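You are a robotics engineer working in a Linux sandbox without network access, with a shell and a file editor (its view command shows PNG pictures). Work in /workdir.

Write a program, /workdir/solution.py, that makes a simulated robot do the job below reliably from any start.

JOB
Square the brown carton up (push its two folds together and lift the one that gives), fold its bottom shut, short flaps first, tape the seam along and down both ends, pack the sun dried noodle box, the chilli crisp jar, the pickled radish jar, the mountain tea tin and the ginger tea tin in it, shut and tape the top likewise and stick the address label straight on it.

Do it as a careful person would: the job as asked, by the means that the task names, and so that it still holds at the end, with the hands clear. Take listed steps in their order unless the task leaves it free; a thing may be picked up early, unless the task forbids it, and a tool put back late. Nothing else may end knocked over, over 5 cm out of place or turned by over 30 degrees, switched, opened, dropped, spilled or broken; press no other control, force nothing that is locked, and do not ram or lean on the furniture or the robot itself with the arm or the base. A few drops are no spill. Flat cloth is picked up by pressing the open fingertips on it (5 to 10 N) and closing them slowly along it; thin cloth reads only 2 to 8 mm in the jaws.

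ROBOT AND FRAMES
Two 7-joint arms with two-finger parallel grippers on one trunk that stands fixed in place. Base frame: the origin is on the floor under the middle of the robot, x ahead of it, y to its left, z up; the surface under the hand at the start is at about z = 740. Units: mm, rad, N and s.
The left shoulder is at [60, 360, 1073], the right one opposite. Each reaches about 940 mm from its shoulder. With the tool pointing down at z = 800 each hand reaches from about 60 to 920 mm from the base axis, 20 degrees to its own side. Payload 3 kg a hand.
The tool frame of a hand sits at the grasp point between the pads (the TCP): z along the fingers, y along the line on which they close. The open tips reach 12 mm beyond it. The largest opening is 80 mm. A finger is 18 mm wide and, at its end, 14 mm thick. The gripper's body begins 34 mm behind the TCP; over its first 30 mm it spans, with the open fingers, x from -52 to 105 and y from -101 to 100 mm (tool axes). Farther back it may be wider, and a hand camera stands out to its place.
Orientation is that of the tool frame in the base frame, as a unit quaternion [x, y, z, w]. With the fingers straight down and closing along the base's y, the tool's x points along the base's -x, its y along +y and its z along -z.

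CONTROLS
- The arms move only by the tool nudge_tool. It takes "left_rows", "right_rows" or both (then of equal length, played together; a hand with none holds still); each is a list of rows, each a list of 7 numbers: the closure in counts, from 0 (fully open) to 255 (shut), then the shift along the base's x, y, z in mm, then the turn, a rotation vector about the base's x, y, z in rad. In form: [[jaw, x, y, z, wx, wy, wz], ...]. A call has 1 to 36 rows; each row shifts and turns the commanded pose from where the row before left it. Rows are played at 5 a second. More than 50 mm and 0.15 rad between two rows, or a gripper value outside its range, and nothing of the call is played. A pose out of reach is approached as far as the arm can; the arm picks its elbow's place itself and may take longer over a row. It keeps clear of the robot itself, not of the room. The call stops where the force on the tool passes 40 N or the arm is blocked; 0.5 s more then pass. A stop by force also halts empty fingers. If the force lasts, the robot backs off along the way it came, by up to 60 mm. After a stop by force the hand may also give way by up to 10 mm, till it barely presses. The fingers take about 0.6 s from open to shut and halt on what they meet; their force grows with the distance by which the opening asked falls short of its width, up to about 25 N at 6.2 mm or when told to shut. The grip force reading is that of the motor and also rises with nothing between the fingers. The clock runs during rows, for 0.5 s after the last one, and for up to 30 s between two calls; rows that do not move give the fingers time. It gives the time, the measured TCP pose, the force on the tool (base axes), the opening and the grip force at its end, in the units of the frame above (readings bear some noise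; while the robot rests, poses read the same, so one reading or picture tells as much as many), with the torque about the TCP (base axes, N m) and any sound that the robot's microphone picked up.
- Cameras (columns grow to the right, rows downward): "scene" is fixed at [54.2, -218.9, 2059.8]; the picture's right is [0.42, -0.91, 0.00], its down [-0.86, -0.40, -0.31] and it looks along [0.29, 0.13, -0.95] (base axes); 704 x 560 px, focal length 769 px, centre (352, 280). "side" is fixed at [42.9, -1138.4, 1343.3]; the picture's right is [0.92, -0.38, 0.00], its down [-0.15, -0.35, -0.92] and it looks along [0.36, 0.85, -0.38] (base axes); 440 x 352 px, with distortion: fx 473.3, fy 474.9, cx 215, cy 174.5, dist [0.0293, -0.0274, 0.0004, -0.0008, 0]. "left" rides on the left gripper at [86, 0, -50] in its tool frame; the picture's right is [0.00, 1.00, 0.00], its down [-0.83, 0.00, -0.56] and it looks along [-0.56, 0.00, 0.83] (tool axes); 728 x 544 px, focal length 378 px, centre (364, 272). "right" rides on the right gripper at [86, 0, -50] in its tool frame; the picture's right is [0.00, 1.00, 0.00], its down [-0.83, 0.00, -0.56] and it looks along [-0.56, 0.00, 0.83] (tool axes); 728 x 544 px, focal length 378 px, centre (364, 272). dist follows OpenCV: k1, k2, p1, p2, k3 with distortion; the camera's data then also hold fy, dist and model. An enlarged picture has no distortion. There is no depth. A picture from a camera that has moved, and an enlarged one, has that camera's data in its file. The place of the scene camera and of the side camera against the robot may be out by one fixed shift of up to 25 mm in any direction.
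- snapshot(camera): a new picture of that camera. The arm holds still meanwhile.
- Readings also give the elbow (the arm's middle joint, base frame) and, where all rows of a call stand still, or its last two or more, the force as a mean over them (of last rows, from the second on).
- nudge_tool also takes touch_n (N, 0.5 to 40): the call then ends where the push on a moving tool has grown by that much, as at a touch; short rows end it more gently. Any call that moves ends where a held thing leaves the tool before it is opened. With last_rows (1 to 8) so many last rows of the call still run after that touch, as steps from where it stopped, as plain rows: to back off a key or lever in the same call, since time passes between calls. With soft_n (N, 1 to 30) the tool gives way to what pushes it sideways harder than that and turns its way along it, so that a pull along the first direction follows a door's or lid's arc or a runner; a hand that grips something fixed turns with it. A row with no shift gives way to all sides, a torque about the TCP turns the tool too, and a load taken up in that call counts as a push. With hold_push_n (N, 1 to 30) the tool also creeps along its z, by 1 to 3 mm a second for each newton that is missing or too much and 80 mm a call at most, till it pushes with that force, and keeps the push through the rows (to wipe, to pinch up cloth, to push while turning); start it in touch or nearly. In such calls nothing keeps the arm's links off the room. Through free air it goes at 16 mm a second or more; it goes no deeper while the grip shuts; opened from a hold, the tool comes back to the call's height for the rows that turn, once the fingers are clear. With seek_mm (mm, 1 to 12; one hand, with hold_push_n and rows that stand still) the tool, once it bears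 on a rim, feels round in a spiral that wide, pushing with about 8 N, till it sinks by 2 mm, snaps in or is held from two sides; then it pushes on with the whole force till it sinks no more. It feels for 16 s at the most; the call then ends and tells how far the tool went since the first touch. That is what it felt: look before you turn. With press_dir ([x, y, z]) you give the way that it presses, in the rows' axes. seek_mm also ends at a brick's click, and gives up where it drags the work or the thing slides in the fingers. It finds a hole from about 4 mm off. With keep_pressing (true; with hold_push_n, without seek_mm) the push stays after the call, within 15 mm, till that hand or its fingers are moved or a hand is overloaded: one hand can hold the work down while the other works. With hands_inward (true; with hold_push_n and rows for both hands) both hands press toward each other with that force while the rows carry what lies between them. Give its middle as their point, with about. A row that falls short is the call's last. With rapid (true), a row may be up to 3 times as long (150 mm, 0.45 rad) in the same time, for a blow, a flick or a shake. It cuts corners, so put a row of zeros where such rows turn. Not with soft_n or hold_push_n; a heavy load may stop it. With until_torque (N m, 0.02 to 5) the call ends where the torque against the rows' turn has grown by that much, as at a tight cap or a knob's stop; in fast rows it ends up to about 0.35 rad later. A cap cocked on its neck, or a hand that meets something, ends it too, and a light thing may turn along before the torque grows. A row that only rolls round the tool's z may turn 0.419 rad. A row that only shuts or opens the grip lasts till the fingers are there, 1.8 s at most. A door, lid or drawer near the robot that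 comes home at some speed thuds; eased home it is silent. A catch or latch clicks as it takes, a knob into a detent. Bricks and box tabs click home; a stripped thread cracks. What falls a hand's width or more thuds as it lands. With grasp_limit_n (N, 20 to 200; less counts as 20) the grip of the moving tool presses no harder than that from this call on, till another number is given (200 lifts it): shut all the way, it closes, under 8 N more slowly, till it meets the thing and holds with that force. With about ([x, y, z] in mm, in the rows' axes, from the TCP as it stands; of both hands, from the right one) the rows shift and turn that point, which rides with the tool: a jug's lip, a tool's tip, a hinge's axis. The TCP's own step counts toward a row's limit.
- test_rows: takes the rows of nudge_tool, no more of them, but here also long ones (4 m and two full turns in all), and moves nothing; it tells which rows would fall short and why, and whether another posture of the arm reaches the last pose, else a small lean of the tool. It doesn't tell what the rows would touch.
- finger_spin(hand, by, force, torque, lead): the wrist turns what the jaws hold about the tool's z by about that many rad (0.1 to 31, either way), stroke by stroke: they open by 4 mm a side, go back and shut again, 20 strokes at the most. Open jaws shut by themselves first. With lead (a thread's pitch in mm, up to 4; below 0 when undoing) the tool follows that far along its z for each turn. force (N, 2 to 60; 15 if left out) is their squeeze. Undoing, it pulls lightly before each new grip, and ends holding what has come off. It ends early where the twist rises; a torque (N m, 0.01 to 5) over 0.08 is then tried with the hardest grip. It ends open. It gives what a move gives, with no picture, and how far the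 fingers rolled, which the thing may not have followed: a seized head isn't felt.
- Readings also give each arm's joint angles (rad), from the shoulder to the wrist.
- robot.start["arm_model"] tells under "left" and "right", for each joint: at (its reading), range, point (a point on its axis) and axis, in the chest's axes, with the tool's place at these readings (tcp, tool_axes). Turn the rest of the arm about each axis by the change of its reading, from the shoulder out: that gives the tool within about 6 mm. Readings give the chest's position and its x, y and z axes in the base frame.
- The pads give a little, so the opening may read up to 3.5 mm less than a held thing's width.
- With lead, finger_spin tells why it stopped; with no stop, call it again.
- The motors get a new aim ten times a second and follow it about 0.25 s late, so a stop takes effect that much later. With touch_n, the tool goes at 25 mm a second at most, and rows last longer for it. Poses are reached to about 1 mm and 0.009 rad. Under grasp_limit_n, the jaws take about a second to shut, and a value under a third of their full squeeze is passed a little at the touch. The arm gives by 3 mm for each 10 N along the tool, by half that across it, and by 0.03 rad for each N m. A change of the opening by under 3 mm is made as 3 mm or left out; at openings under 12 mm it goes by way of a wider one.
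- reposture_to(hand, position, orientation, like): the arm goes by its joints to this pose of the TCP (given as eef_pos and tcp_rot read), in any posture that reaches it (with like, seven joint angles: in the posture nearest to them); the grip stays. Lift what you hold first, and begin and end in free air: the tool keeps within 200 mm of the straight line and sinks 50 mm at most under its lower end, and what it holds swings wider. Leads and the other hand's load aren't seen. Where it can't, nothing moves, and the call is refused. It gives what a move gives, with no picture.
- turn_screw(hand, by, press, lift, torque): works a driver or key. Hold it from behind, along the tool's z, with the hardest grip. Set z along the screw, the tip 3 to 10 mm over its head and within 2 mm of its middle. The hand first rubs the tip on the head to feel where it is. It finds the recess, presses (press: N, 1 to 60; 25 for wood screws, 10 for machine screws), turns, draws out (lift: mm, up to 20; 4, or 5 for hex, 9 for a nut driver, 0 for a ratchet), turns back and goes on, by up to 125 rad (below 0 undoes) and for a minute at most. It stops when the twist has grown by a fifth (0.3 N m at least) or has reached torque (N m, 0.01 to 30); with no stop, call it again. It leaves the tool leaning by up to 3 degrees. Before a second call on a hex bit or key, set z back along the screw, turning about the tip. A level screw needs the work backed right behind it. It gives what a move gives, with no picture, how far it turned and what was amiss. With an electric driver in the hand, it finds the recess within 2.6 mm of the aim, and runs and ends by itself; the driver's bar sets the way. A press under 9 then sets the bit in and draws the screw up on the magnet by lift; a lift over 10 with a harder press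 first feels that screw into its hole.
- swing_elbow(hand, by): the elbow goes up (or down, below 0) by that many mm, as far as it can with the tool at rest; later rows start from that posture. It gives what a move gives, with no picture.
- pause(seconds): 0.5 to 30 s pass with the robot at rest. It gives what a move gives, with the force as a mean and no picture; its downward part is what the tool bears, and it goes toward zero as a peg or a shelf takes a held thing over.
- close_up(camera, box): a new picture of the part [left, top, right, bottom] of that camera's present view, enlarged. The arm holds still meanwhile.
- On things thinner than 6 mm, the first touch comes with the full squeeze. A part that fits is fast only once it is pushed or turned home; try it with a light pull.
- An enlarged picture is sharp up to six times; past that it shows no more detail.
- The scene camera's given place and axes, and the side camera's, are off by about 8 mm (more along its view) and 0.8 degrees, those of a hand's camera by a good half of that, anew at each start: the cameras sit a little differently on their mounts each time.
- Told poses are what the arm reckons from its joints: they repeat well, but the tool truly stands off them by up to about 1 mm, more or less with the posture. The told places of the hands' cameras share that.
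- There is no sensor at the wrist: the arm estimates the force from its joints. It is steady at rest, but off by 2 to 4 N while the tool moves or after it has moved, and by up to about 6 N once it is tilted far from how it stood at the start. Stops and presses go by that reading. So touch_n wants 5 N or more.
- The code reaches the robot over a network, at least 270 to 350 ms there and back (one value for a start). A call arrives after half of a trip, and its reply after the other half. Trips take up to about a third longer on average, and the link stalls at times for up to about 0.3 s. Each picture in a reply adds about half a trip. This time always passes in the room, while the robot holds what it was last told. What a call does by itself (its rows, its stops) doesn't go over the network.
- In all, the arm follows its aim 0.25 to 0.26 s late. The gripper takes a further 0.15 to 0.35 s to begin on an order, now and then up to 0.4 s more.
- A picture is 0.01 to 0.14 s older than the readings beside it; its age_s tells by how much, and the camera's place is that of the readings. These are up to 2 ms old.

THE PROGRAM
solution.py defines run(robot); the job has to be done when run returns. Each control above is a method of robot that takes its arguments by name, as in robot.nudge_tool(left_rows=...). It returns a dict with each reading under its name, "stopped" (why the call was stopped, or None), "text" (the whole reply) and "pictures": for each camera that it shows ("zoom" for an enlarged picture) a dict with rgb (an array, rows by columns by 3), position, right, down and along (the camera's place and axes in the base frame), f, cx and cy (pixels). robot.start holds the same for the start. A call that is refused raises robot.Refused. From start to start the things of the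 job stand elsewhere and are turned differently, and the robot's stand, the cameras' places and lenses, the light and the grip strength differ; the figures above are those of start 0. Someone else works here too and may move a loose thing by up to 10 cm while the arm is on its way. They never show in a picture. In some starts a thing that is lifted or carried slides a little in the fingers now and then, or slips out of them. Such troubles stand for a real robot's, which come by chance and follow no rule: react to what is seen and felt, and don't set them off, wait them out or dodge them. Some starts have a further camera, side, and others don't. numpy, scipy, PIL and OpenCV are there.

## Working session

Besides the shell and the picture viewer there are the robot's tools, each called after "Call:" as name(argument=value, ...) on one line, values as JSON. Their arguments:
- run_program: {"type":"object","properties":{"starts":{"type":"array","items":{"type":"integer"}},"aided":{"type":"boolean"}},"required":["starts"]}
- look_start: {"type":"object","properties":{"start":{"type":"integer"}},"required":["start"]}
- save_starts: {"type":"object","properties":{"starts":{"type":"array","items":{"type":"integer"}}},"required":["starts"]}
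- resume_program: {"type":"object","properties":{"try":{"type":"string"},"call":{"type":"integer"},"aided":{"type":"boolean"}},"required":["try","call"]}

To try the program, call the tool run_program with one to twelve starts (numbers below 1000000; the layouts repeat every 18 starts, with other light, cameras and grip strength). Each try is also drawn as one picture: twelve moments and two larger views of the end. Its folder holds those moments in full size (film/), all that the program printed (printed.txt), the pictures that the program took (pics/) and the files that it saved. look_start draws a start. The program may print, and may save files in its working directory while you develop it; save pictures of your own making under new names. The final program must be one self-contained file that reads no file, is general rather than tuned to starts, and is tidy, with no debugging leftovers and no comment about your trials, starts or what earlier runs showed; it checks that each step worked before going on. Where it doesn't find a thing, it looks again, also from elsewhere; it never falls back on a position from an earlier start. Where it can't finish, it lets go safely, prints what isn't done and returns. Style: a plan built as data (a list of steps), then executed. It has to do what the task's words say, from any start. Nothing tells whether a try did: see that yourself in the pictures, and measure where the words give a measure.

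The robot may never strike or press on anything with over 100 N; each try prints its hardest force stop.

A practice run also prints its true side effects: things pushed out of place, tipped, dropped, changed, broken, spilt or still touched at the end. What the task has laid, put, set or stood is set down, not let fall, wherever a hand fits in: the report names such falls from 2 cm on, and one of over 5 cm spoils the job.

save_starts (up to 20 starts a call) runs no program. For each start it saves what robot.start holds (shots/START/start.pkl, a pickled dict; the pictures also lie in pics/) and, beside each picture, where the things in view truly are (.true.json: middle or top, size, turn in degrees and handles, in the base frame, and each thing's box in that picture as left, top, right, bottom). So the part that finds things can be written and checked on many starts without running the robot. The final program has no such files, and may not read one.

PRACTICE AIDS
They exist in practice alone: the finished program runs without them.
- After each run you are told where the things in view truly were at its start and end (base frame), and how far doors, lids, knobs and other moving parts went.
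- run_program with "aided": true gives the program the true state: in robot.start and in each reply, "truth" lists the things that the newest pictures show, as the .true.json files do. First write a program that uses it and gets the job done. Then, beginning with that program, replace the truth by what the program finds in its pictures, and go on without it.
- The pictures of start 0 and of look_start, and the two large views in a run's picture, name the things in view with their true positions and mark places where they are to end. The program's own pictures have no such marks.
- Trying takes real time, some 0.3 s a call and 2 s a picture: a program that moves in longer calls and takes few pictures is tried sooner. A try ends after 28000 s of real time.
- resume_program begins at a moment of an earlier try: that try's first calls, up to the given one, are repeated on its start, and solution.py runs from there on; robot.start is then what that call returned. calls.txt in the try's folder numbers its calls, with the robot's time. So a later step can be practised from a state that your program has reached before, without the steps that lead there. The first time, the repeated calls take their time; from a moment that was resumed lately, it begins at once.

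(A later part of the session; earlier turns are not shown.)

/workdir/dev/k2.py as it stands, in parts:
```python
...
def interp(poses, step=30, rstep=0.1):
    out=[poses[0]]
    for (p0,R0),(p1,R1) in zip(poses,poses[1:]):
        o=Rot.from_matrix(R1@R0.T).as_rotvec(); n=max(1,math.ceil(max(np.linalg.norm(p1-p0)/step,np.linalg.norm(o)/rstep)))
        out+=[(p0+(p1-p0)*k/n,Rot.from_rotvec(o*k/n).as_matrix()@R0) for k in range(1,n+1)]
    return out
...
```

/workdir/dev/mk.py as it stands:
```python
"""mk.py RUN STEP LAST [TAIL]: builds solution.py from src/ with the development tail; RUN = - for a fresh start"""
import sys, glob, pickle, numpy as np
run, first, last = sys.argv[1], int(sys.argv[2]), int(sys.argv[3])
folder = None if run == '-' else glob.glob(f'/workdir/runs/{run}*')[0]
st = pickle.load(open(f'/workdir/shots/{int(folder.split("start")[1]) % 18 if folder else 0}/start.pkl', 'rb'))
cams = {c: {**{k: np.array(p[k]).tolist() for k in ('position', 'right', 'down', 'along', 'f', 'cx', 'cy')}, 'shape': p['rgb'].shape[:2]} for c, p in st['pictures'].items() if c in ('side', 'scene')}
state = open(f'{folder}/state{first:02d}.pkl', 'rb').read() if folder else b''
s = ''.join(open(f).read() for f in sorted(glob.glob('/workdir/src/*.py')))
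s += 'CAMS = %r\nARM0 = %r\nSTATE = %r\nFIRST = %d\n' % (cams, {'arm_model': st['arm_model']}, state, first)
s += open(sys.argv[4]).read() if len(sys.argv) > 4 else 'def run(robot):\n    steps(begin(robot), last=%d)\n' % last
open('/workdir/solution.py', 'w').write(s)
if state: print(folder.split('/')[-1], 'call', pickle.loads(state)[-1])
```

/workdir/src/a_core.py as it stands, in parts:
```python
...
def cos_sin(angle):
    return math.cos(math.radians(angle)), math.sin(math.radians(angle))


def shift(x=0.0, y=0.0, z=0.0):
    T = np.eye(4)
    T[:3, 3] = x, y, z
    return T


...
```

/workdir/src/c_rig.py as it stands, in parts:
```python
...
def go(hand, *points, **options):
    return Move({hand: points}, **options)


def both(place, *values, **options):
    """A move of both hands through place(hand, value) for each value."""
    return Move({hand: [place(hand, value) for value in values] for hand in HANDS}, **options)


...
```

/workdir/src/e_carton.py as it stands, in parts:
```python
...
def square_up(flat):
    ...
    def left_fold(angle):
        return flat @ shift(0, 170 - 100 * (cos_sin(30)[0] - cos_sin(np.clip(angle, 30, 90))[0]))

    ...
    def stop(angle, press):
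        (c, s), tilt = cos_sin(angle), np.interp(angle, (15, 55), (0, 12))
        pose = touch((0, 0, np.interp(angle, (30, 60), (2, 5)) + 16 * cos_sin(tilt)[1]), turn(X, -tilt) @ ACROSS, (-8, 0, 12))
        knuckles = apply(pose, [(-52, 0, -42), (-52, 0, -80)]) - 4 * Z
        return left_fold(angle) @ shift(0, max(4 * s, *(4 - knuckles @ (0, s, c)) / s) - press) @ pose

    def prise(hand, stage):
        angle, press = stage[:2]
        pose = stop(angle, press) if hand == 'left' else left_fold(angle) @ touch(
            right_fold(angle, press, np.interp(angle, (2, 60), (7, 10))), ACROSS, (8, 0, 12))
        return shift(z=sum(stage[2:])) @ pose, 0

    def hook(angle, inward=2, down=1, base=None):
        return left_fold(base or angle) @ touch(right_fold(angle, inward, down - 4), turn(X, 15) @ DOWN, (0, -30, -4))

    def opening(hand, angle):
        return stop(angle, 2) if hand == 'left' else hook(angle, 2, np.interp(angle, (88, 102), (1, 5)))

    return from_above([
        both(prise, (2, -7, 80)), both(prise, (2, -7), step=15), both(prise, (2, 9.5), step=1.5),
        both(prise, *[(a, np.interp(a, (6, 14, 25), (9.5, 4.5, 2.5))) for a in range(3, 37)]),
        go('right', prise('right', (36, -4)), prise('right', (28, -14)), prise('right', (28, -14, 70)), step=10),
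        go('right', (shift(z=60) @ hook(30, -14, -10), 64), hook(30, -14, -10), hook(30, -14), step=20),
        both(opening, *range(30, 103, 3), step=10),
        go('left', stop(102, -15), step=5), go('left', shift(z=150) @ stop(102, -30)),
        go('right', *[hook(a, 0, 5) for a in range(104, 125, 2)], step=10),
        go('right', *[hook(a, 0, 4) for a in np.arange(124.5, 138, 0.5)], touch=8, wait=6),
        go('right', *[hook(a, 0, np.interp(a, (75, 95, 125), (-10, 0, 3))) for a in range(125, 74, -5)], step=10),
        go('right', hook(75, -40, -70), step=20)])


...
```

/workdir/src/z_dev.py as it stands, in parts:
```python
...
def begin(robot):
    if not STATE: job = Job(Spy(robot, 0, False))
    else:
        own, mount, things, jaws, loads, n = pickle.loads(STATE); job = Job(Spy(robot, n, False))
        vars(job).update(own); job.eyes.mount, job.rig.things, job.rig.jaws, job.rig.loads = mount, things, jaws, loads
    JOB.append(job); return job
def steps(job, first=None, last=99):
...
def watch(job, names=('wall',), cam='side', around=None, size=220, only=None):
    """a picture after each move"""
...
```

```bash
cd /workdir; head -38 runs/091*/printed.txt | cut -c1-170; ls runs/091*/pics; cat /tmp/dry1.txt
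```

```text
== 6 square the carton up (call 213)
214 l [ 331   36 1046] F[2 0 1] w50 [ 0.  -0.5  0.8  2.5  0.4  1.1 -0.3]
215 l [ 330   37 1047] F[ 2 -2  0] w79
217 l [ 357  437 1126] F[ 1 -3  0] w79 [-0.1 -0.8 -0.1  2.7 -0.1  1.3 -0.2]
218 l [ 330  480 1120] F[ 1 -2 -1] w79 [-0.1 -0.9 -0.2  2.7 -0.2  1.3 -0.2]
219 r [ 405 -267 1060] F[1 2 0] w80 [-0.1 -0.6  0.3  2.7  0.2  1.1 -1.1]
220 r [ 402 -234 1046] F[0 2 1] w80 [-0.  -0.6  0.4  2.7  0.2  1.  -1.2]
221 r [ 403 -234 1046] F[0 0 0] w80
    score 0.14 #0
223 r [ 348 -454 1117] F[0 0 0] w80 [-0.1 -0.8 -0.2  2.7 -0.1  1.3 -0.4]
224 r [ 330 -480 1120] F[-1 -1  1] w80 [-0.1 -0.9 -0.2  2.7 -0.2  1.3 -0.2]
225 l [ 444  244 1107] F[2 0 0] w79 [ 0.7 -0.5 -0.3  2.5 -0.2  1.2 -0.7]
226 l [ 429  103 1090] F[ 1 -1  0] w79 [ 1.  -0.3 -0.4  2.4 -0.1  1.1 -0.8]
227 r [ 390 -401 1114] F[-1  0  2] w80 [-0.  -0.7 -0.1  2.6 -0.1  1.2  0.6]
228 r [ 425 -300 1097] F[1 0 1] w80 [ 0.1 -0.6  0.   2.6  0.   1.2  1.5]
229 r [ 430 -267 1090] F[2 1 3] w80 [ 0.2 -0.5  0.   2.5  0.   1.1  1.8]
230 l [ 429  103 1090] F[-1 -1 -1] w79 | r [ 430 -267 1090] F[2 1 1] w80
231 l [429 104 834] F[1 0 0] w0 | r [ 430 -267  834] F[-1  2  1] w0
232 SNAP back wall 178; left wall 2; right wall 2
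233 l [430 103 754] F[0 0 0] w0 | r [ 430 -267  754] F[0 0 1] w0
234 SNAP back wall 178; left wall 2; right wall 2
235 l [430  97 754] F[ 2 27  6] w0 | r [ 430 -260  754] F[  1 -26   4] w0
236 SNAP back wall 178; left wall 2; right wall 2
237 l [429  94 753] F[ 1  6 -1] w0 | r [ 430 -241  829] F[ 1 -5  3] w0
238 SNAP back wall 144; left wall 36; right wall 36
239 r [ 430 -260  884] F[-1  2  0] w0
240 SNAP back wall 170; left wall 10; right wall 10
241 r [ 429 -220  821] F[ 1 -1  2] w64
242 SNAP back wall 170; left wall 10; right wall 10
243 l [430  59 758] F[ 1 -3  3] w0 | r [ 430 -141  884] F[0 0 0] w64
244 SNAP back wall 170; left wall 10
245 l [429  76 758] F[ 2 -3  1] w0
246 SNAP back wall 170; left wall 10; right wall 10
247 l [430  92 908] F[ 1  0 -2] w0
248 SNAP back wall 170; left wall 10; right wall 10
249 r [430 -93 863] F[2 1 0] w64
250 SNAP back wall 170; left wall 10; right wall 10
251 r [430 -68 843] F[0 2 0] w64
255_left.json
255_left.png
261_right.json
261_right.png
272_zoom.json
272_zoom.png
274_zoom.json
274_zoom.png
276_zoom.json
276_zoom.png
278_zoom.json
278_zoom.png
281_zoom.json
281_zoom.png
283_zoom.json
283_zoom.png
285_zoom.json
285_zoom.png
287_zoom.json
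287_zoom.png
289_zoom.json
289_zoom.png
291_zoom.json
291_zoom.png
295_zoom.json
295_zoom.png
297_zoom.json
297_zoom.png
299_zoom.json
299_zoom.png
307_left.json
307_left.png
312_right.json
312_right.png
317_left.json
317_left.png
322_right.json
322_right.png
327_left.json
327_left.png
331_right.json
331_right.png
332_scene.json
332_scene.png
left [0.33, 0.32, 0.31, 0.24] err 0 at 5/21 [412.5 166.4 848. ] limit j4 0.32 at 5 j4min 1.56 j6 0.22 {'mountain tin': (150, 2), 'ginger tin': (157, 7)}
left [0.43, 0.36, 0.32, 0.3, 0.26, -0.54] err 0 at 2/21 [ 269.8 -160.  1029.2] limit j3 0.58 at 5 j4min 2.17 j6 0.42 {'trunk': (49, 111)}
right [0.63, 0.61, 0.58, 0.55, 0.52, 0.4] err 0 at 2/21 [ 570.2 -160.  1029.2] limit j7 0.61 at 5 j4min 2.02 j6 0.61 {'leaflet': (113, 3)}
arms [0.56, 0.56, 0.67, 0.79, 0.89, 0.98, 0.98, 0.95, 0.91, 0.85, 0.78, 0.7, 0.63, 0.56, 0.68, 0.65, 0.61, 0.48, 0.38, 0.41, 0.47]
1: choose_ [170.0, 10.0]|clear_g 0.56 0.45|slide_f 0.51|draw_ou 0.32|clear_g 0.21|square 0.13 @529,-211,0|stand_b 0.57 @440,-160,-15|fold_sh 0.62 0.62 @440,-160,-15|fold_lo 0.30 @440,-160,-15|tape 0.21 @440,-235,0 0.53 0.09 0.53 @440,-235,0 (39s)|tip 0.29 @500,-185,15 0.29 @500,-185,15|stand_u 0.35 @460,-210,-15 (39s)|spread_ 0.20 0.29 @460,-210,-15|pack 0.20|pack 0.38|pack 0.59|pack 0.43|pack 0.48|fold_sh @460,-210,-15 0.18 0.45 @460,-210,-15|fold_lo 0.28 @460,-210,-15|tape 0.25 @440,-210,0 0.54 0.19 0.54 @440,-210,0 (19s)
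2: choose_ [170.0, 10.0]|clear_g 0.42 0.47 0.44|slide_f 0.45|draw_ou 0.43|clear_g 0.20|square 0.15 @430,-259,0|stand_bottom_up FAIL [] there is no place for the carton where the arms can work on it
3: choose_ [155.0, 40.0]|clear_g 0.41 0.60 0.33 0.43 (9s)|slide_f 0.48|draw_ou 0.32|clear_g 0.28|square 0.16 @465,-128,0|stand_b 0.53 @440,-160,-15|fold_sh 0.62 0.62 @440,-160,-15|fold_lo 0.30 @440,-160,-15|tape 0.17 @400,-185,0 0.19 0.13 0.19 @400,-185,0 (62s)|tip 0.18 @460,-185,15 0.30 @460,-185,15 (13s)|stand_u 0.18 @420,-110,0 (73s)|spread_ 0.24 0.27 @420,-110,0|pack 0.30|pack 0.22|pack 0.27|pack 0.38|pack 0.39|fold_sh @420,-110,0 0.22 0.37 @420,-110,0|fold_lo 0.31 @420,-110,0|tape 0.28 @440,-210,0 0.36 0.19 0.35 @440,-210,0 (22s)
4: choose_ [185.0, 25.0] (13s)|clear_g 0.47 0.39 0.40|slide_f 0.62|draw_ou 0.20|clear_g 0.19|square 0.14 @444,-143,0|stand_b 0.52 @440,-160,-15|fold_sh 0.62 0.62 @440,-160,-15|fold_lo 0.30 @440,-160,-15|tape 0.21 @420,-210,0 0.32 0.13 0.32 @420,-210,0 (43s)|tip 0.23 @420,-110,15 0.23 @420,-110,15|stand_u 0.56 @420,-160,0 (29s)|spread_ 0.22 0.25 @420,-160,0|pack 0.21|pack 0.37|pack 0.21|pack 0.51|pack 0.39|fold_sh @420,-160,0 0.21 0.42 @420,-160,0|fold_lo 0.27 @420,-160,0|tape 0.24 @440,-210,0 0.32 0.19 0.32 @440,-210,0 (18s)
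5: choose_ [170.0, 40.0] (12s)|clear_g 0.33 0.60 0.31|slide_f 0.59|draw_ou 0.53|clear_g 0.20|square 0.08 @379,-79,0|stand_b 0.45 @440,-160,-15|fold_sh 0.62 0.62 @440,-160,-15|fold_lo 0.30 @440,-160,-15|tape 0.17 @400,-185,0 0.16 0.13 0.16 @400,-185,0 (28s)|tip 0.17 @400,-110,0 0.07 @400,-110,0|stand_u 0.57 @380,-85,0 (21s)|spread_ 0.13 0.14 @380,-85,0|pack 0.23|pack 0.36|pack 0.34|pack 0.41|pack 0.43|fold_sh @380,-85,0 0.12 0.22 @380,-85,0|fold_lo 0.16 @380,-85,0|tape 0.17 @400,-160,0 0.16 0.20 0.16 @400,-160,0 (9s)
6: choose_ [170.0, 25.0]|clear_g 0.52 0.36 0.41|slide_f 0.36|draw_ou 0.46|clear_g 0.23|square 0.17 @431,-143,0|stand_b 0.52 @440,-160,-15|fold_sh 0.62 0.62 @440,-160,-15|fold_lo 0.30 @440,-160,-15|tape 0.21 @420,-210,0 0.38 0.13 0.38 @420,-210,0 (45s)|tip 0.23 @420,-110,15 0.23 @420,-110,15|stand_u 0.56 @440,-160,0 (19s)|spread_ 0.28 0.24 @440,-160,0|pack 0.25|pack 0.42|pack 0.25|pack 0.53|pack 0.41|fold_sh @440,-160,0 0.26 0.12 @440,-160,0|fold_lo 0.33 @440,-160,0|tape 0.25 @440,-210,0 0.39 0.19 0.39 @440,-210,0 (18s)
7: choose_ [140.0, 10.0]|clear_g 0.37 0.11 0.48|slide_f 0.37|draw_ou 0.21|clear_g 0.20|square 0.15 @450,-111,0|stand_b 0.50 @440,-160,-15|fold_sh 0.62 0.62 @440,-160,-15|fold_lo 0.30 @440,-160,-15|tape 0.21 @420,-210,0 0.39 0.13 0.39 @420,-210,0 (49s)|tip 0.23 @460,-185,15 0.27 @460,-185,15|stand_u 0.18 @420,-85,0 (63s)|spread_ 0.25 0.23 @420,-85,0|pack 0.23|pack 0.45|pack 0.45|pack 0.51|pack 0.49|fold_sh @420,-85,0 0.23 0.32 @420,-85,0|fold_lo 0.28 @420,-85,0|tape 0.26 @440,-210,0 0.46 0.19 0.46 @440,-210,0 (23s)
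8: choose_ [155.0, 40.0]|clear_g 0.62 0.55 0.45 0.36|slide_f 0.38|draw_ou 0.33|clear_g 0.28|square 0.14 @465,-129,0|stand_b 0.53 @440,-160,-15|fold_sh 0.62 0.62 @440,-160,-15|fold_lo 0.30 @440,-160,-15|tape 0.21 @420,-210,0 0.34 0.13 0.34 @420,-210,0 (55s)|tip 0.23 @460,-185,15 0.30 @460,-185,15|stand_u 0.18 @460,-85,0 (84s)|spread_ 0.38 0.24 @460,-85,0|pack 0.36|pack 0.01|pack 0.55|pack 0.58|pack 0.26|fold_sh @460,-85,0 0.33 0.35 @460,-85,0|fold_lo 0.35 @460,-85,0|tape 0.29 @440,-210,0 0.54 0.19 0.54 @440,-210,0 (25s)
9: choose_ [170.0, 10.0]|clear_g 0.54 0.35|slide_f 0.42|draw_ou 0.37|clear_g 0.20|square 0.21 @480,-161,0|stand_b 0.55 @440,-160,-15|fold_sh 0.62 0.62 @440,-160,-15|fold_lo 0.30 @440,-160,-15|tape 0.21 @420,-210,0 0.39 0.13 0.39 @420,-210,0 (53s)|tip 0.23 @460,-185,15 0.30 @460,-185,15 (9s)|stand_u 0.18 @480,-135,0 (87s)|spread_ 0.39 0.22 @480,-135,0|pack 0.23|pack 0.33|pack 0.37|pack 0.35|pack 0.36|fold_sh @480,-135,0 0.28 0.36 @480,-135,0|fold_lo 0.35 @480,-135,0|tape 0.29 @440,-210,0 0.42 0.19 0.42 @440,-210,0 (24s)
10: choose_ [185.0, 10.0]|clear_g 0.51 0.39 0.42 0.29|slide_f 0.62|draw_ou |clear_g |square 0.19 @445,-159,0|stand_b 0.55 @440,-160,-15|fold_sh 0.62 0.62 @440,-160,-15|fold_lo 0.30 @440,-160,-15|tape 0.21 @420,-210,0 0.40 0.13 0.40 @420,-210,0 (41s)|tip 0.23 @400,-110,15 0.17 @400,-110,15 (8s)|stand_u 0.56 @420,-160,0 (18s)|spread_ 0.22 0.25 @420,-160,0|pack 0.31|pack 0.38|pack 0.45|pack 0.38|pack 0.37|fold_sh @420,-160,0 0.21 0.01 @420,-160,0|fold_lo 0.27 @420,-160,0|tape 0.23 @420,-210,0 0.41 0.17 0.41 @420,-210,0 (15s)
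12: choose_ [139.0, 3.0]|clear_g 0.34 0.62|slide_f |draw_ou 0.44|clear_g 0.17|square 0.17 @450,-116,-3|stand_b 0.49 @440,-160,-15|fold_sh 0.62 0.62 @440,-160,-15|fold_lo 0.30 @440,-160,-15|tape 0.21 @420,-210,0 0.33 0.13 0.33 @420,-210,0 (55s)|tip 0.23 @460,-185,15 0.30 @460,-185,15 (10s)|stand_u 0.18 @420,-110,0 (71s)|spread_ 0.24 0.27 @420,-110,0|pack 0.19|pack 0.43|pack 0.37|pack 0.51|pack 0.46|fold_sh @420,-110,0 0.22 0.37 @420,-110,0|fold_lo 0.31 @420,-110,0|tape 0.28 @440,-210,0 0.36 0.19 0.34 @440,-210,0 (26s)
13: choose_ [185.0, 40.0]|clear_g 0.42 0.49 0.60|slide_f 0.62|draw_ou 0.42|clear_g 0.27|square 0.16 @444,-127,0|stand_b 0.53 @440,-160,-15|fold_sh 0.62 0.62 @440,-160,-15|fold_lo 0.30 @440,-160,-15|tape 0.21 @420,-210,0 0.42 0.13 0.42 @420,-210,0 (51s)|tip 0.23 @420,-110,15 0.23 @420,-110,15|stand_u 0.56 @420,-160,0 (26s)|spread_ 0.22 0.25 @420,-160,0|pack 0.22|pack 0.38|pack 0.31|pack 0.51|pack 0.45|fold_sh @420,-160,0 0.21 0.43 @420,-160,0|fold_lo 0.32 @420,-160,0|tape 0.24 @440,-210,0 0.46 0.19 0.46 @440,-210,0 (18s)
14: choose_ [140.0, 10.0]|clear_g 0.35 0.45|slide_f 0.62|draw_ou 0.42|clear_g 0.20|square 0.20 @451,-159,0|stand_b 0.55 @440,-160,-15|fold_sh 0.62 0.62 @440,-160,-15|fold_lo 0.30 @440,-160,-15|tape 0.21 @420,-210,0 0.47 0.13 0.47 @420,-210,0 (58s)|tip 0.23 @460,-185,15 0.30 @460,-185,15 (10s)|stand_u 0.18 @440,-110,0 (104s)|spread_ 0.30 0.26 @440,-110,0|pack 0.19|pack 0.47|pack 0.44|pack 0.41|pack 0.30|fold_sh @440,-110,0 0.28 0.35 @440,-110,0|fold_lo 0.36 @440,-110,0|tape 0.29 @440,-210,0 0.52 0.19 0.52 @440,-210,0 (32s)
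17: choose_ [185.0, 40.0]|clear_g 0.52 0.60 0.42|slide_f 0.50|draw_ou 0.64|clear_g 0.28|square 0.36 @545,-231,0|stand_b 0.46 @480,-185,-15|fold_sh 0.59 0.62 @480,-185,-15|fold_lo 0.27 @480,-185,-15|tape 0.07 @480,-260,-45 0.18 0.07 0.18 @480,-260,-45 (37s)|tip 0.13 @480,-235,15 0.23 @508,-227,15 (11s)|stand_upright FAIL [] there is no place for the carton where the arms can work on it
```

```bash
cd /workdir; grep -l "hook" runs/*/solution.py | tr '\n' ' '; for r in $(grep -l "hook" runs/0[0-7]*/solution.py | tail -3); do d=$(dirname $r); echo; echo $d; head -30 $d/printed.txt | cut -c1-160; done
```

```text
runs/021_start11/solution.py runs/022_start11/solution.py runs/087_start11/solution.py runs/088_start11/solution.py runs/089_start11/solution.py runs/090_start11/solution.py runs/091_start11/solution.py 
runs/021_start11
 t 58.5 | r [ 377.3 -260.7  818.4] F[1.4 0.3 0.4] w59.3 
 t 59.7 | l [378.7  59.4 754.1] F[2.2 5.9 0.2] w0.0 | r [ 378.2 -251.1  808.5] F[ 0.1 -8.1  2.5] w60.4 
    off left [ 0.7  3.2 -0.3] 0.008
   SNAP C inside [335.0, -50.0, 813.0] y-90.0 tNone; C left wall 23.9
 t 65.5 | l [380.4   5.5 759.6] F[-0.1 16.  11.1] w0.0 | r [ 378.  -216.7  891.1] F[  1.2 -12.5   1.7] w61.6 
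    off left [2.4 4.7 4.2] 0.036
   SNAP C inside [336.0, -128.0, 813.0] y-91.0 tNone; C left wall 84.8
pause t 76.9 | l [380.3   5.2 759.5] F[ 0.1 15.5 10.7] w0.0 | r [ 377.9 -216.5  891.2] F[  0.8 -11.9   2.4] w61.6 
pause t 87.8 | l [380.3   5.  759.3] F[ 0.  14.8 10.2] w0.0 | r [ 377.9 -216.4  891.3] F[  0.8 -11.4   2.7] w61.6 
pause t 98.7 | l [380.2   4.7 759.1] F[ 0.  14.   9.5] w0.0 | r [ 378.  -216.2  891.4] F[  0.8 -11.    2.9] w61.6 
 t 103.5 | l [377.6 -35.  754.6] F[ 1.2 -1.4  0.2] w0.0 | r [ 377.7 -336.5  847. ] F[-1.2  0.4  0.4] w59.3 
   SNAP C inside [335.0, -146.0, 813.0] y-90.0 tNone; C left wall 41.3

runs/022_start11
 t 68.2 | l [376.9  27.1 754.1] F[ 0.8 15.2 -2.4] w0.0 | r [ 377.4 -174.5  882.2] F[  1.2 -14.1  -1.6] w62.3 
    off left [-1.1 -0.2 -4.3] 0.004
   SNAP C left wall 116.1
 t 70.1 | l [376.4  38.  754.2] F[ 1.3  0.6 -2.3] w0.0 
    off left [-1.6 -4.3 -4.2] 0.033
   SNAP C inside [334.0, -142.0, 816.0] y-90.0 tNone; C left wall 113.0
 t 73.1 | l [ 375.7   97.4 1005.3] F[ 1.6  0.1 -1.4] w0.0 
    off left [-2.3 -4.9 -3.1] 0.035
125 t 77.2 | r [ 377.2 -120.2  862.2] F[0.7 0.5 0. ] w59.7 
   SNAP C inside [335.0, -117.0, 813.0] y-90.0 tNone; C left wall 127.4
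150 t 80.7 | r [378.7 -95.8 850.1] F[-0.9  0.4  2.6] w59.7 stopped in row 11 (right hand): the force on the tool passed its limit at 49 N (the readings are from
    >> stops so far: 1, the hardest at 49 N
    off right [  0.7 -15.1  31.3] 0.019
   SNAP C inside [337.0, -102.0, 813.0] y-90.0 tNone; C left wall 135.0
120 t 82.8 | r [381.5 -94.3 850.2] F[1.6 1.1 2.4] w59.7 stopped in row 3 (right hand): the force on the tool passed its limit at 60 N (the readings are from aft
    >> stops so far: 2, the hardest at 60 N
    off right [  3.5  39.1 -20.9] 0.034
   SNAP C inside [340.0, -98.0, 813.0] y-90.0 tNone; C left wall 135.0
95 t 88.2 | r [ 378.  -190.   890.6] F[-1.   0.5  1.4] w59.7 
    >> stops so far: 2, the hardest at 60 N
   SNAP C left wall 97.3
75 t 92.7 | r [ 377.9 -238.5  895.7] F[1.  1.8 0. ] w59.3 
    >> stops so far: 2, the hardest at 60 N
   SNAP C left wall 89.6
 t 94.5 | r [ 377.9 -279.1  955.2] F[0.  1.  1.9] w59.3 
    >> stops so far: 2, the hardest at 60 N
   SNAP C left wall 89.6
```

```bash
cd /workdir; sed -n '/^def run/,$p' runs/021*/solution.py; echo ------; sed -n '/^def run/,$p' runs/022*/solution.py; echo -----; sed -n '/^def run/,$p' runs/020*/solution.py; cat runs/020*/printed.txt | cut -c1-160 | head -30; cat runs/019*/printed.txt | cut -c1-160 | head -30
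```

```text
def run(robot):
    b = Bot(robot)
    RL = fzx(-Z, Y); x = 378
    snap = lambda: b.snap('side', ('left wall', 'inside'), box=[60, 130, 320, 340])
    w = 60; t = 15
    RH = rot(X, t) @ fzx(-Z, -X)
    def hook(a, ya, side=0, down=0):
        c, s = cs(a)
        C = V(x, ya - 200 - 140 * c, 744 + 140 * s)
        return at(C + V(0, -4 * s + side, 4 - down), RH, [0, -w / 2, 12 - w * math.tan(math.radians(t))])
    def stop(a, ya, pre):
        c, s = cs(a); tilt = np.interp(a, [15, 55], [0, 12])
        R = rot(X, -tilt) @ RL
        n = V(0, s, c); hinge = V(x, ya, 744)
        L = at([x, ya, 742], R, [-8, 0, 12])[0]
        L[2] += max(0, 742 - (L + R @ V(8, 0, 12))[2])
        need = max([4 * s] + [(4 - (L + R @ V(*o) - hinge) @ n) / s for o in ((-52, 0, -42), (-52, 0, -80)) if a > 40])
        return L + Y * (need - pre), R
    YA = lambda a: 48 - 100 * (cs(24)[0] - cs(min(a, 90))[0])
    H = hook(24, 48, -10, -10)
    b.path(right=[(b.cmd['right'][0] + V(0, -10, 0), None), (b.cmd['right'][0] + V(0, -10, 80), None), (H[0] + 60 * Z, H[1], 64), H])
    def run1(lst, tag='', down=1, side=2):
        b.path(left=[stop(a, YA(a), side) for a in lst], right=[hook(a, YA(a), side, down) for a in lst], tag=tag, step=10)
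    run1([24]); snap()
    run1(np.arange(27, 91, 3.)); snap()
    for i in range(3):
        b.last = robot.pause(seconds=10); b.show('pause')
    ya = YA(90)
    def back(a0, a1): 
        lst = np.linspace(a0, a1, 20)
        b.path(left=[stop(a, ya, 2) for a in lst], right=[hook(a, ya, 0, np.interp(a, sorted([a0, a1]), [-25, 0] if a1 < a0 else [0, -25])) for a in lst], step=10)
    back(90, 30); snap()
------
def run(robot):
    b = Bot(robot); b.jaw['right'] = 64
    RL = fzx(-Z, Y); x = 378
    snap = lambda: b.snap('side', ('left wall', 'inside'), box=[60, 130, 320, 340])
    w = 60; t = 15
    RH = rot(X, t) @ fzx(-Z, -X)
    def hook(a, ya, side=0, down=0):
        c, s = cs(a)
        C = V(x, ya - 200 - 140 * c, 744 + 140 * s)
        return at(C + V(0, -4 * s + side, 4 - down), RH, [0, -w / 2, 12 - w * math.tan(math.radians(t))])
    def stop(a, ya, pre):
        c, s = cs(a); tilt = np.interp(a, [15, 55], [0, 12])
        R = rot(X, -tilt) @ RL
        n = V(0, s, c); hinge = V(x, ya, 744)
        L = at([x, ya, 745], R, [-8, 0, 12])[0]
        L[2] += max(0, 745 - (L + R @ V(8, 0, 12))[2])
        need = max([4 * s] + [(4 - (L + R @ V(*o) - hinge) @ n) / s for o in ((-52, 0, -42), (-52, 0, -80)) if a > 40])
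        return L + Y * (need - pre), R
    ya = -30
    lst = np.arange(88, 103, 2.)
    b.path(left=[stop(a, ya, 3) for a in lst], right=[hook(a, ya, 2, np.interp(a, [88, 102], [1, 6])) for a in lst], step=10); snap()
    b.by('left', [0, 15, 0], step=5); snap()
    b.by('left', [0, 60, 250])
    def arc(a0, a1, d0, d1):
        b.path(right=[hook(a, ya, 0, d) for a, d in zip(np.linspace(a0, a1, 16), np.linspace(d0, d1, 16))], step=10, tag=str(a1)); snap()
    arc(102, 125, 6, 4)
    arc(125, 150, 4, 3)
    arc(150, 120, 3, 2)
    arc(120, 95, 2, 0)
    arc(95, 75, 0, -10)
    b.by('right', [0, -40, 60]); snap()
-----
def run(robot):
    b = Bot(robot)
    snap = lambda: b.snap('side', ('carton',), box=[40, 100, 330, 340])
    b.path(left=[(b.cmd['left'][0] + V(0, 8, 0), None), (b.cmd['left'][0] + V(0, 20, 200), None)], right=[(b.cmd['right'][0] + V(0, -10, 0), None), (b.cmd['right'][0] + V(0, -60, 80), None)])
    snap()
    tip(b, V(378, -50, 814), 104, V(440, -110, 856), (-15, 30), outline=[(x, z) for x in (-116, 116) for z in (-74, 74)], snap=snap)
    snap()
    b.snap('scene', ('carton',))
 t 54.1 | l [378.7 112.8 954.7] F[ 0.1 -0.4 -1.5] w0.0 | r [ 378.1 -221.6  965.9] F[-0.5 -0.8  0.1] w0.0 
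   SNAP C [378.0, 3.0, 742.0] y-90.0 t0; C back bottom 0.0; C back top 0.0; C back wall 145.3; C inside [336.0, 3.0, 813.0] y-90.0 tNone; C left bottom 0.0; C l
 t 61.2 | l [364.7  74.7 842.2] F[ 1.   0.8 -1.5] w36.1 | r [ 362.  -175.8  841.8] F[-0.4  2.5 -0.2] w36.1 
 t 62.8 | l [363.9  63.5 842. ] F[ 2.1 -1.  -0.6] w36.1 | r [ 362.  -163.7  842. ] F[0.4 0.5 1.1] w36.1 
 t 65.3 | l [417.2  35.7 913.1] F[-0.3 -0.7 -0.9] w36.1 | r [ 413.5 -191.9  912.4] F[1.2 1.3 0.3] w36.1 
    off right [-2.4  1.  -1.6] 0.004
   SNAP C [389.0, 29.0, 742.0] y-94.0 t0; C back top 0.0; C back wall 153.7; C front top 0.0; C inside [347.0, 33.0, 813.0] y-94.0 tNone; C left bottom 0.0; C l
 t 67.7 | l [448.   16.6 907.7] F[ 1.3 -1.6 -0.9] w36.1 | r [ 450.1 -211.9  904.5] F[1.2 3.6 0.6] w36.1 
    >> left hand out of reach, approached as far as the arm can: row 5 (row 5: joint 5, 6 at its end (1 is at the shoulder); short by 5.0 mm and 0.052 rad)
    off left [-21.3  11.7  27.4] 0.372
    off right [-19.2  13.   24.2] 0.311
   SNAP C [389.0, 29.0, 742.0] y-94.0 t0; C back top 0.0; C back wall 153.7; C front top 0.0; C inside [347.0, 33.0, 813.0] y-94.0 tNone; C left bottom 0.0; C l
 t 69.5 | l [447.5  15.6 904.4] F[1.3 0.3 0. ] w36.1 | r [ 452.  -213.1  900.4] F[-0.8  3.9 -0.2] w36.1 
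    >> left hand out of reach, approached as far as the arm can: row 2 (row 2: joint 5, 6 at its end (1 is at the shoulder); short by 4.0 mm and 0.035 rad)
    off left [-21.8  10.7  33.1] 0.355
    off right [-17.3  11.8  29.1] 0.268
 t 70.7 | l [447.2  15.7 901.9] F[0.1 0.1 0.5] w36.1 | r [ 454.2 -217.3  896. ] F[2.3 2.7 2.6] w36.1 
    >> left hand out of reach, approached as far as the arm can: row 2 (row 2: joint 5, 6 at its end (1 is at the shoulder); short by 4.0 mm and 0.035 rad)
    off left [-22.1  -2.7  31.6] 0.337
    off right [-15.1  21.1  25.7] 0.234
 t 71.7 | l [446.7  16.3 900.9] F[ 1.7 -0.5 -1.5] w36.1 | r [ 459.2 -234.   891.2] F[0.6 3.7 0.6] w36.1 
    >> left hand out of reach, approached as far as the arm can: row 1 (row 1: joint 5, 6 at its end (1 is at the shoulder); short by 14.0 mm and 0.105 rad)
    off left [-22.6 -72.1 -79.4] 0.325
    off right [-10.1  74.4 -89.1] 0.152
   SNAP C [389.0, 29.0, 742.0] y-94.0 t0; C back top 0.0; C back wall 153.7; C front top 0.0; C inside [347.0, 33.0, 813.0] y-94.0 tNone; C left top 0.0; C left
   SNAP C [389.0, 29.0, 742.0] y-94.0 t0; C back top 0.0; C back wall 153.7; C front top 0.0; C inside [347.0, 33.0, 813.0] y-94.0 tNone; C left top 0.0; C left
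 t 4.4 | l [377.5  61.6 768.9] F[ 1.5 -0.2 -0.7] w42.2 | r [ 378.6 -306.7  769. ] F[ 0.6 -2.2  0.2] w42.2 
 t 5.9 | l [377.1  61.6 754.3] F[ 0.  -2.7  0.1] w42.2 | r [ 378.2 -306.1  754. ] F[0.4 0.3 0.5] w42.2 
 t 8.3 | l [378.3  57.3 753.7] F[ 1.6 25.9  5.4] w42.2 | r [ 378.  -299.1  753.9] F[  0.4 -28.7   3.2] w42.2 
    off left [ 0.3 10.8 -0.3] 0.017
    off right [ 0.  -8.5 -0.1] 0.006
 t 14.2 | l [378.4  56.8 812.5] F[ 0.6 10.7  1.1] w42.2 | r [ 377.6 -292.3  753.5] F[  1.3 -12.2  -0.5] w42.2 
    off left [0.4 3.3 0.2] 0.009
    off right [-0.4 -3.8 -0.5] 0.006
   SNAP C inside [336.0, -67.0, 839.0] y-90.0 tNone; C left wall 18.6
45 t 17.6 | l [378.8  54.9 887.2] F[ 1.  15.4  9.9] w42.2 | r [ 377.5 -254.1  752.9] F[  0.4 -19.1  -0.9] w42.2 
    off left [0.8 4.  2.5] 0.006
    off right [-0.5 -5.9 -1.1] 0.007
   SNAP C inside [336.0, -74.0, 862.0] y-90.0 tNone; C left wall 43.2
60 t 21.1 | l [378.1  49.7 916. ] F[1.1 8.6 3.5] w42.2 | r [ 378.4 -229.8  755.1] F[ -1.2 -11.8   1.8] w42.2 
    off right [ 0.4 -3.1  1.1] 0.017
   SNAP C inside [336.0, -74.0, 866.0] y-90.0 tNone; C left wall 53.3
75 t 24.6 | l [379.6  18.8 942.7] F[0.8 4.  5.1] w41.8 | r [ 378.8 -227.5  761.8] F[ 3.2 -5.6  1.7] w42.2 stopped in row 10 (right hand): the force on the tool 
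    >> stops so far: 1, the hardest at 45 N
    off left [1.6 9.2 7.5] 0.014
    off right [0.8 4.7 7.8] 0.069
   SNAP C inside [336.0, -89.0, 862.0] y-91.0 tNone; C left wall 69.1
90 t 26.8 | l [380.4   2.8 947.3] F[-1.2  5.1  4.9] w42.2 | r [ 379.  -239.3  758.7] F[ 1.7 -4.2  2.2] w42.2 stopped in row 4 (left hand): the force on the tool
    >> the right forearm leant on something, up to 17 N
    >> stops so far: 2, the hardest at 48 N
    off left [ 2.4 44.8  5.3] 0.012
    off right [1.  6.7 4.7] 0.021
   SNAP C inside [337.0, -101.0, 859.0] y-91.0 tNone; C left wall 73.4
 t 30.9 | l [385.2 -10.1 950.3] F[1.1 6.  1.3] w42.2 | r [ 378.1 -248.1  757.8] F[-1.  -1.3  3.3] w42.2 stopped in row 14 (left hand): the force on the tool pas
    >> the right forearm leant on something, up to 34 N
    >> hardest press of base, trunk or arm so far: 33 N
```

```bash
cd /workdir; for r in 016 017 018; do cat runs/$r*/printed.txt | cut -c1-130 | head -16; echo; done; sed -n '/^def run/,$p' runs/018*/solution.py | head -40; head -3 runs/021*/calls.txt; wc -l runs/021*/calls.txt runs/018*/calls.txt runs/017*/calls.txt
```

```text
 t 3.9 | l [377.1  59.2 770.8] F[ 2.2 -0.2 -0.6] w0.0 | r [ 378.9 -303.7  771.2] F[ 0.7 -0.5 -0.3] w0.0 
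 t 5.4 | l [377.   59.6 756.1] F[1.6 0.  0. ] w0.0 | r [ 378.2 -303.4  756.5] F[-0.4 -1.7  2.1] w0.0 
   SNAP C inside [336.0, -52.0, 813.0] y-90.0 tNone; C left wall 2.0
 t 8.3 | l [377.4  53.8 755.8] F[ 1.5 23.7  7.9] w0.0 | r [ 378.3 -298.1  756.5] F[  1.2 -25.4   5. ] w0.0 
    off left [-0.6 10.1 -0.2] 0.017
    off right [  0.3 -10.    0.5] 0.013
 t 14.2 | l [377.7  51.9 816.4] F[ 0.3 -0.7 -1.5] w0.0 | r [ 378.2 -287.   756.7] F[ 0.2 -1.   1.1] w0.0 
   SNAP C inside [336.0, -39.0, 814.0] y-90.0 tNone; C left wall 2.0
45 t 17.6 | l [377.4  50.3 889.1] F[ 2.7 -1.2 -0.9] w0.0 | r [ 379.  -248.1  754.5] F[0.9 0.3 0. ] w0.0 
   SNAP C inside [334.0, 0.0, 813.0] y-89.0 tNone; C left wall 2.0
60 t 21.1 | l [377.5  46.6 919.6] F[ 0.2 -0.7 -1.9] w0.0 | r [ 378.5 -227.4  754.5] F[-1.6 -0.2  1. ] w0.0 
   SNAP C inside [333.0, 21.0, 814.0] y-89.0 tNone; C left wall 2.0
75 t 24.5 | l [377.5   9.9 938.9] F[ 1.6 -0.5 -0.6] w0.0 | r [ 379.  -232.9  754.9] F[-0.6 -0.7  1.1] w0.0 
   SNAP C inside [332.0, 26.0, 813.0] y-89.0 tNone; C left wall 2.0
90 t 27.8 | l [376.9 -42.1 946.1] F[ 2.4 -0.4 -1.1] w0.0 | r [ 378.7 -246.6  754.6] F[-0.1  0.9  0.3] w0.0 
   SNAP C inside [332.0, 26.0, 813.0] y-89.0 tNone; C left wall 2.0

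 t 5.2 | l [378.2  59.9 781.2] F[ 1.4 -0.6 -0.9] w0.0 | r [ 377.3 -302.3  781.1] F[ 0.3 -2.1  1.4] w0.0 
 t 7.0 | l [377.9  59.6 756.1] F[ 2.8 -1.2  0.8] w0.0 | r [ 377.9 -302.1  756. ] F[ 1.  -0.4  0.7] w0.0 
 t 9.4 | l [378.5  55.6 755.8] F[ 0.5 27.3  6.9] w0.0 | r [ 377.  -298.   756.6] F[  1.7 -29.4   5.9] w0.0 
    off left [ 0.5 10.4  0.6] 0.02
    off right [-1.  -9.9  0.6] 0.018
 t 10.9 | l [378.7  55.7 756.5] F[ 2.8 24.8  0.4] w0.0 | r [ 376.6 -297.8  756.1] F[  0.2 -28.4   4.7] w0.0 
    off left [ 0.7 10.6 -2.2] 0.022
    off right [-1.4 -9.7  0.1] 0.021
   SNAP C inside [336.0, -51.0, 814.0] y-90.0 tNone; C left wall 2.0
 t 12.9 | l [378.1  56.2 760. ] F[ 2.1 24.5 -1.9] w0.0 | r [ 376.5 -297.3  754.7] F[ -1.7 -26.8   3.1] w0.0 
    off left [ 0.1 11.2 -2.2] 0.025
    off right [-1.5 -9.1 -1.3] 0.021
   SNAP C inside [336.0, -51.0, 816.0] y-90.0 tNone; C left wall 2.0
 t 14.9 | l [378.3  55.7 763.3] F[ 2.2 26.8 -3. ] w0.0 | r [ 376.5 -297.5  754.7] F[ -1.5 -27.6   1.6] w0.0 
    off left [ 0.3 10.9 -2.3] 0.025
    off right [-1.5 -9.2 -1.3] 0.021

    off left [0.1 6.5 0. ] 0.011
    off right [-0.7 -4.4  0.6] 0.015
    off left [-0.1  6.3 -0.8] 0.014
    off right [-0.8 -4.2  0.2] 0.015
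    off left [-0.1  6.3 -0.8] 0.014
    off right [-0.8 -4.2  0.2] 0.015
RES 14 0 0 0 ['16:5.6/820.0']
    off left [ 0.4  5.2 -0.2] 0.012
    off right [-0.8 -3.6  0.5] 0.015
RES   after (2.0, [335.0, -52.0, 813.0])
    off left [0.4 6.  0.5] 0.01
    off right [-0.7 -4.9  0.1] 0.012
    off left [-0.3  6.3 -1.3] 0.012
    off right [-0.6 -4.4 -0.4] 0.012
    off left [ 0.5  6.4 -1.1] 0.012
    off right [-0.7 -4.5 -0.5] 0.012

def run(robot):
    b = Bot(robot)
    b.show = lambda tag='': None
    import builtins
    O = V(378, -122, 740)
    def stage(hl, hr, pre, ll, lr):
        RL = rot(X, ll) @ fzx(-Z, Y); RR = rot(X, -lr) @ fzx(-Z, -Y)
        t = lambda l: max(0, math.tan(math.radians(l)) * 6)
        dz = lambda l: max(0, 16 * math.sin(math.radians(-l)))
        return at(O + V(0, 170 + t(ll) - pre, 2 + hl + dz(ll)), RL, [-8, 0, 12]), at(O + V(0, -170 - t(lr) + pre, 2 + hr + dz(lr)), RR, [-8, 0, 12])
    def go(*e, step=3):
        L, R = stage(*e); b.path(left=[L], right=[R], step=step)
    def ang():
        r = robot.snapshot(camera='scene'); T = {t['name']: t for t in r['truth']}
        w = T.get('brown carton left wall') or T.get('brown carton right wall')
        return w and w['now'], T['brown carton inside']['top']
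    for hl, hr in ((14, 0), (0, 14)):
      for ll, lr in ((0, 0), (15, 15), (0, 15), (-8, -8)):
        go(25, 25, -5, ll, lr, step=15); go(0, 0, -5, ll, lr, step=10)
        go(0, 0, 5, ll, lr); go(hl, hr, 5, ll, lr)
        out = []
        for pre in (5, 6.5, 8, 9.5, 11, 12.5):
            go(hl, hr, pre, ll, lr); a = ang()
            out.append('%.0f:%s/%s' % ((b.last['left_force'][1] - b.last['right_force'][1]) / 2, a[0], a[1][2]))
            if a[0] and a[0] > 3 or b.last['stopped']: break
        print('RES', hl, hr, ll, lr, out)
        go(0, 0, 4, ll, lr); go(0, 0, -5, ll, lr); print('RES   after', ang())
1 3.1 s nudge_tool
2 6.3 s nudge_tool
3 8.3 s nudge_tool
  34 runs/021_start11/calls.txt
 129 runs/018_start11/calls.txt
  29 runs/017_start11/calls.txt
 192 total
```

```bash
cd /workdir; cat > dev/ed.py <<'E'
def sub(f,a,b):
    f='/workdir/src/'+f if '/' not in f else f
    s=open(f).read(); assert s.count(a)==1,(f,a,s.count(a)); open(f,'w').write(s.replace(a,b))
E
python3 - <<'E'
exec(open('/workdir/dev/ed.py').read())
sub('e_carton.py',"170 - 100 * (cos_sin(30)[0] - cos_sin(np.clip(angle, 30, 90))[0])","170 - 100 * (cos_sin(40)[0] - cos_sin(np.clip(angle, 40, 90))[0])")
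sub('e_carton.py',"""    def hook(angle, inward=2, down=1, base=None):
        return left_fold(base or angle) @""","""    def hook(angle, inward, down=1):
        return left_fold(angle) @""")
sub('e_carton.py',"""        return stop(angle, 2) if hand == 'left' else hook(angle, 2, np.interp(angle, (88, 102), (1, 5)))""",
"""        press = np.interp(angle, (12, 27), (4, 2))
        return stop(angle, press) if hand == 'left' else hook(angle, press, np.interp(angle, (88, 102), (1, 5)))""")
sub('e_carton.py',"""for a in range(3, 37)]),
        go('right', prise('right', (36, -4)), prise('right', (28, -14)), prise('right', (28, -14, 70)), step=10),
        go('right', (shift(z=60) @ hook(30, -14, -10), 64), hook(30, -14, -10), hook(30, -14), step=20),
        both(opening, *range(30, 103, 3), step=10),""","""for a in range(3, 41)]),
        go('right', prise('right', (40, -4)), prise('right', (20, -14)), prise('right', (20, -14, 90)), step=10),
        go('right', (hook(12, -12, -70), 64), hook(12, -12, -10), hook(12, -12), step=20),
        both(opening, *range(12, 103, 3), step=10),""")
E
cat > /tmp/t.py <<'E'
def run(robot):
    job = begin(robot); watch(job, around=(430,-100,800), size=260, only=range(3,13))
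    if steps(job, last=6): job.rig.robot.loud=False; steps(job, 7, 9)
E
python3 dev/mk.py 090 6 6 /tmp/t.py
```

```text
090_start11 call 213
```

Call:
resume_program(try="090_start11", call=213, aided=true)

```text
start 11: the program ran to its end; ended at 529 s after 55 calls; force stops 0; side effects: none; picture: runs/092_start11/film.png
truly, at the start (base frame, mm): brown carton middle [378.0, -52.0, 742.0], turned -90.0 degrees; sun dried noodle box middle [630.0, -45.0, 760.0], turned -90.0 degrees; brown carton inside top [336.0, -52.0, 813.0], turned -90.0 degrees; chilli crisp jar middle [311.0, 208.0, 772.0], turned -33.0 degrees; pickled radish jar middle [332.0, 110.0, 772.0], turned 99.0 degrees; mountain tea tin middle [460.0, 184.0, 774.0], turned -88.0 degrees; ginger tea tin middle [518.0, 116.0, 774.0], turned -79.0 degrees; address label middle [625.0, 143.0, 815.0], turned -86.0 degrees; carton leaflet middle [774.0, -150.0, 873.0], turned -90.0 degrees; brown carton back top flap middle [462.0, -192.0, 751.0], turned to 0.0 degrees (shut 90.0, open 0.0); red tape gun middle [500.0, -369.0, 769.0], turned 7.0 degrees; brown carton right top flap middle [458.0, -222.0, 744.0], turned to -0.0 degrees (shut 90.0, open 0.0); brown carton front top flap middle [461.0, -52.0, 742.0], turned to 0.0 degrees (shut 90.0, open 0.0); brown carton left top flap middle [457.0, -22.0, 748.0], turned to 0.0 degrees (shut 90.0, open 0.0); brown carton back wall middle [378.0, -192.0, 751.0], turned to 178.0 degrees (shut 90.0, open 0.0); brown carton right wall middle [378.0, -222.0, 744.0], turned to 2.0 degrees (shut 90.0, open 0.0)
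truly, at the end (base frame, mm): brown carton middle [430.0, -76.0, 742.0], turned -90.0 degrees; sun dried noodle box middle [373.0, 166.0, 760.0], turned -90.0 degrees; brown carton inside top [388.0, -76.0, 813.0], turned -90.0 degrees; chilli crisp jar middle [303.0, 217.0, 772.0], turned -33.0 degrees; pickled radish jar middle [294.0, 127.0, 772.0], turned 99.0 degrees; mountain tea tin middle [485.0, 217.0, 774.0], turned -90.0 degrees; ginger tea tin middle [552.0, 208.0, 774.0], turned -90.0 degrees; address label middle [625.0, 143.0, 815.0], turned -86.0 degrees; brown carton back bottom flap middle [347.0, -70.0, 885.0], turned to 0.0 degrees (shut 90.0, open 0.0); brown carton back wall middle [430.0, -71.0, 885.0], turned to 87.9 degrees (shut 90.0, open 0.0); brown carton right bottom flap middle [350.0, -175.0, 814.0], turned to -0.0 degrees (shut 90.0, open 0.0); brown carton back top flap middle [514.0, -71.0, 885.0], turned to 0.0 degrees (shut 90.0, open 0.0); brown carton right wall middle [430.0, -175.0, 814.0], turned to 92.1 degrees (shut 90.0, open 0.0); brown carton right top flap middle [510.0, -176.0, 814.0], turned to -0.0 degrees (shut 90.0, open 0.0); brown carton left bottom flap middle [351.0, 29.0, 814.0], turned to 0.0 degrees (shut 90.0, open 0.0); brown carton left wall middle [431.0, 28.0, 814.0], turned to 92.1 degrees (shut 90.0, open 0.0)
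truly, parts that move: brown carton back top flap turns from 90 (shut) to 0 (open) degrees: 0 at the start, 0 to 0 on the way, 0 at the end; brown carton right top flap turns from 90 (shut) to 0 (open) degrees: -0 at the start, -0 to -0 on the way, -0 at the end; brown carton front top flap turns from 90 (shut) to 0 (open) degrees: 0 at the start, 0 to 0 on the way, 0 at the end; brown carton left top flap turns from 90 (shut) to 0 (open) degrees: 0 at the start, 0 to 0 on the way, 0 at the end; brown carton back wall turns from 90 (shut) to 0 (open) degrees: 178 at the start, 45 to 178 on the way, 87.9 at the end; brown carton right wall turns from 90 (shut) to 0 (open) degrees: 2 at the start, 2 to 135 on the way, 92.1 at the end; brown carton left bottom flap turns from 90 (shut) to 0 (open) degrees: 0 at the start, 0 to 0 on the way, 0 at the end; brown carton left wall turns from 90 (shut) to 0 (open) degrees: 2 at the start, 2 to 135 on the way, 92.1 at the end
 -0.5 -0.3  2.5 -0.1  1.2 -0.7]
226 l [ 429  102 1090] F[0 0 0] w79 [ 1.  -0.3 -0.4  2.4 -0.1  1.1 -0.8]
227 r [ 390 -402 1114] F[0 0 2] w80 [ 0.  -0.7 -0.1  2.6 -0.1  1.2  0.7]
228 r [ 426 -300 1096] F[1 0 1] w80 [ 0.1 -0.6  0.   2.6  0.   1.2  1.5]
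229 r [ 430 -267 1090] F[2 1 2] w80 [ 0.2 -0.5  0.   2.5  0.   1.1  1.8]
230 l [ 429  104 1090] F[ 2 -1 -1] w79 | r [ 430 -267 1090] F[2 1 1] w80
231 l [430 104 835] F[1 0 0] w0 | r [ 430 -267  834] F[-1  2  1] w0
232 l [429 104 755] F[-1 -1 -1] w0 | r [ 430 -267  754] F[0 0 2] w0
233 l [430  97 754] F[ 0 24  5] w0 | r [ 430 -260  754] F[  0 -27   4] w0
234 l [429  99 754] F[ 1  4 -2] w0 | r [ 430 -232  834] F[ 1 -6  3] w0
235 l [430 100 754] F[ 1  4 -2] w0 | r [ 430 -229  838] F[ 1 -5  4] w0
236 SNAP back wall 139; left wall 41; right wall 41
237 r [ 430 -267  887] F[-1 -1  0] w0
238 SNAP back wall 166; left wall 14; right wall 14
239 r [ 429 -232  781] F[0 2 2] w64
240 SNAP back wall 168; left wall 12; right wall 12
241 l [433  75 763] F[ 0 17  8] w0 | r [ 431 -135  890] F[  0 -11  15] w67
242 SNAP back wall 85; left wall 95; right wall 95
243 l [429  86 757] F[ 1 -3 -1] w0
244 SNAP back wall 83; left wall 97; right wall 97
245 l [429 101 908] F[ 0 -1 -2] w0
246 SNAP back wall 82; left wall 98; right wall 98
247 r [430 -83 866] F[0 0 4] w65
248 SNAP back wall 56; left wall 124; right wall 124
249 r [430 -62 850] F[1 2 4] w64
251 SNAP back wall 45; left wall 135; right wall 135
252 r [ 429 -174  896] F[0 2 1] w64
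253 SNAP back wall 88; left wall 92; right wall 92
254 r [ 429 -214  956] F[-1  1  0] w64
255 SNAP back wall 88; left wall 92; right wall 92
256 l [ 430  102 1090] F[ 2  0 -1] w0
257 r [ 429 -214 1089] F[1 2 1] w64
258 r [ 330 -480 1120] F[ 0  1 -1] w64 [-0.1 -0.9 -0.2  2.7 -0.2  1.3 -0.2]
259 l [ 356   47 1124] F[ 2 -1 -1] w0 [ 0.7 -0.4  0.1  2.4  0.1  1.2 -0.3]
260 l [ 331   36 1136] F[ 2  0 -2] w0 [ 0.8 -0.4  0.1  2.3  0.   1.2 -0. ]
261 l [ 330   36 1136] F[ 1 -2  0] w80
263 l [ 346  461 1124] F[ 2 -1 -3] w80 [-0.1 -0.8 -0.2  2.7 -0.2  1.3 -0.2]
264 l [ 330  480 1120] F[1 0 0] w80 [-0.1 -0.9 -0.2  2.7 -0.2  1.3 -0.2]
265 r [ 330 -200 1136] F[1 0 1] w64 [-0.1 -0.9  0.5  2.6  0.3  1.4 -0.7]
266 r [ 330 -200 1137] F[1 0 2] w80
267 carton [429.6 -82.1   0.1] -> [430.3 -71.2  -0.4  15.9] s0.60 true [430.  -73.5 813.5] 0.0 {'back bottom': 0, 'back top': 0, 'back': 88, 'left bottom': 0, 'left top': 0, 'left': 92, 'right bottom': 0, 'right top': 0, 'right': 92}
TROUBLE the walls are not square
268 SNAP
```

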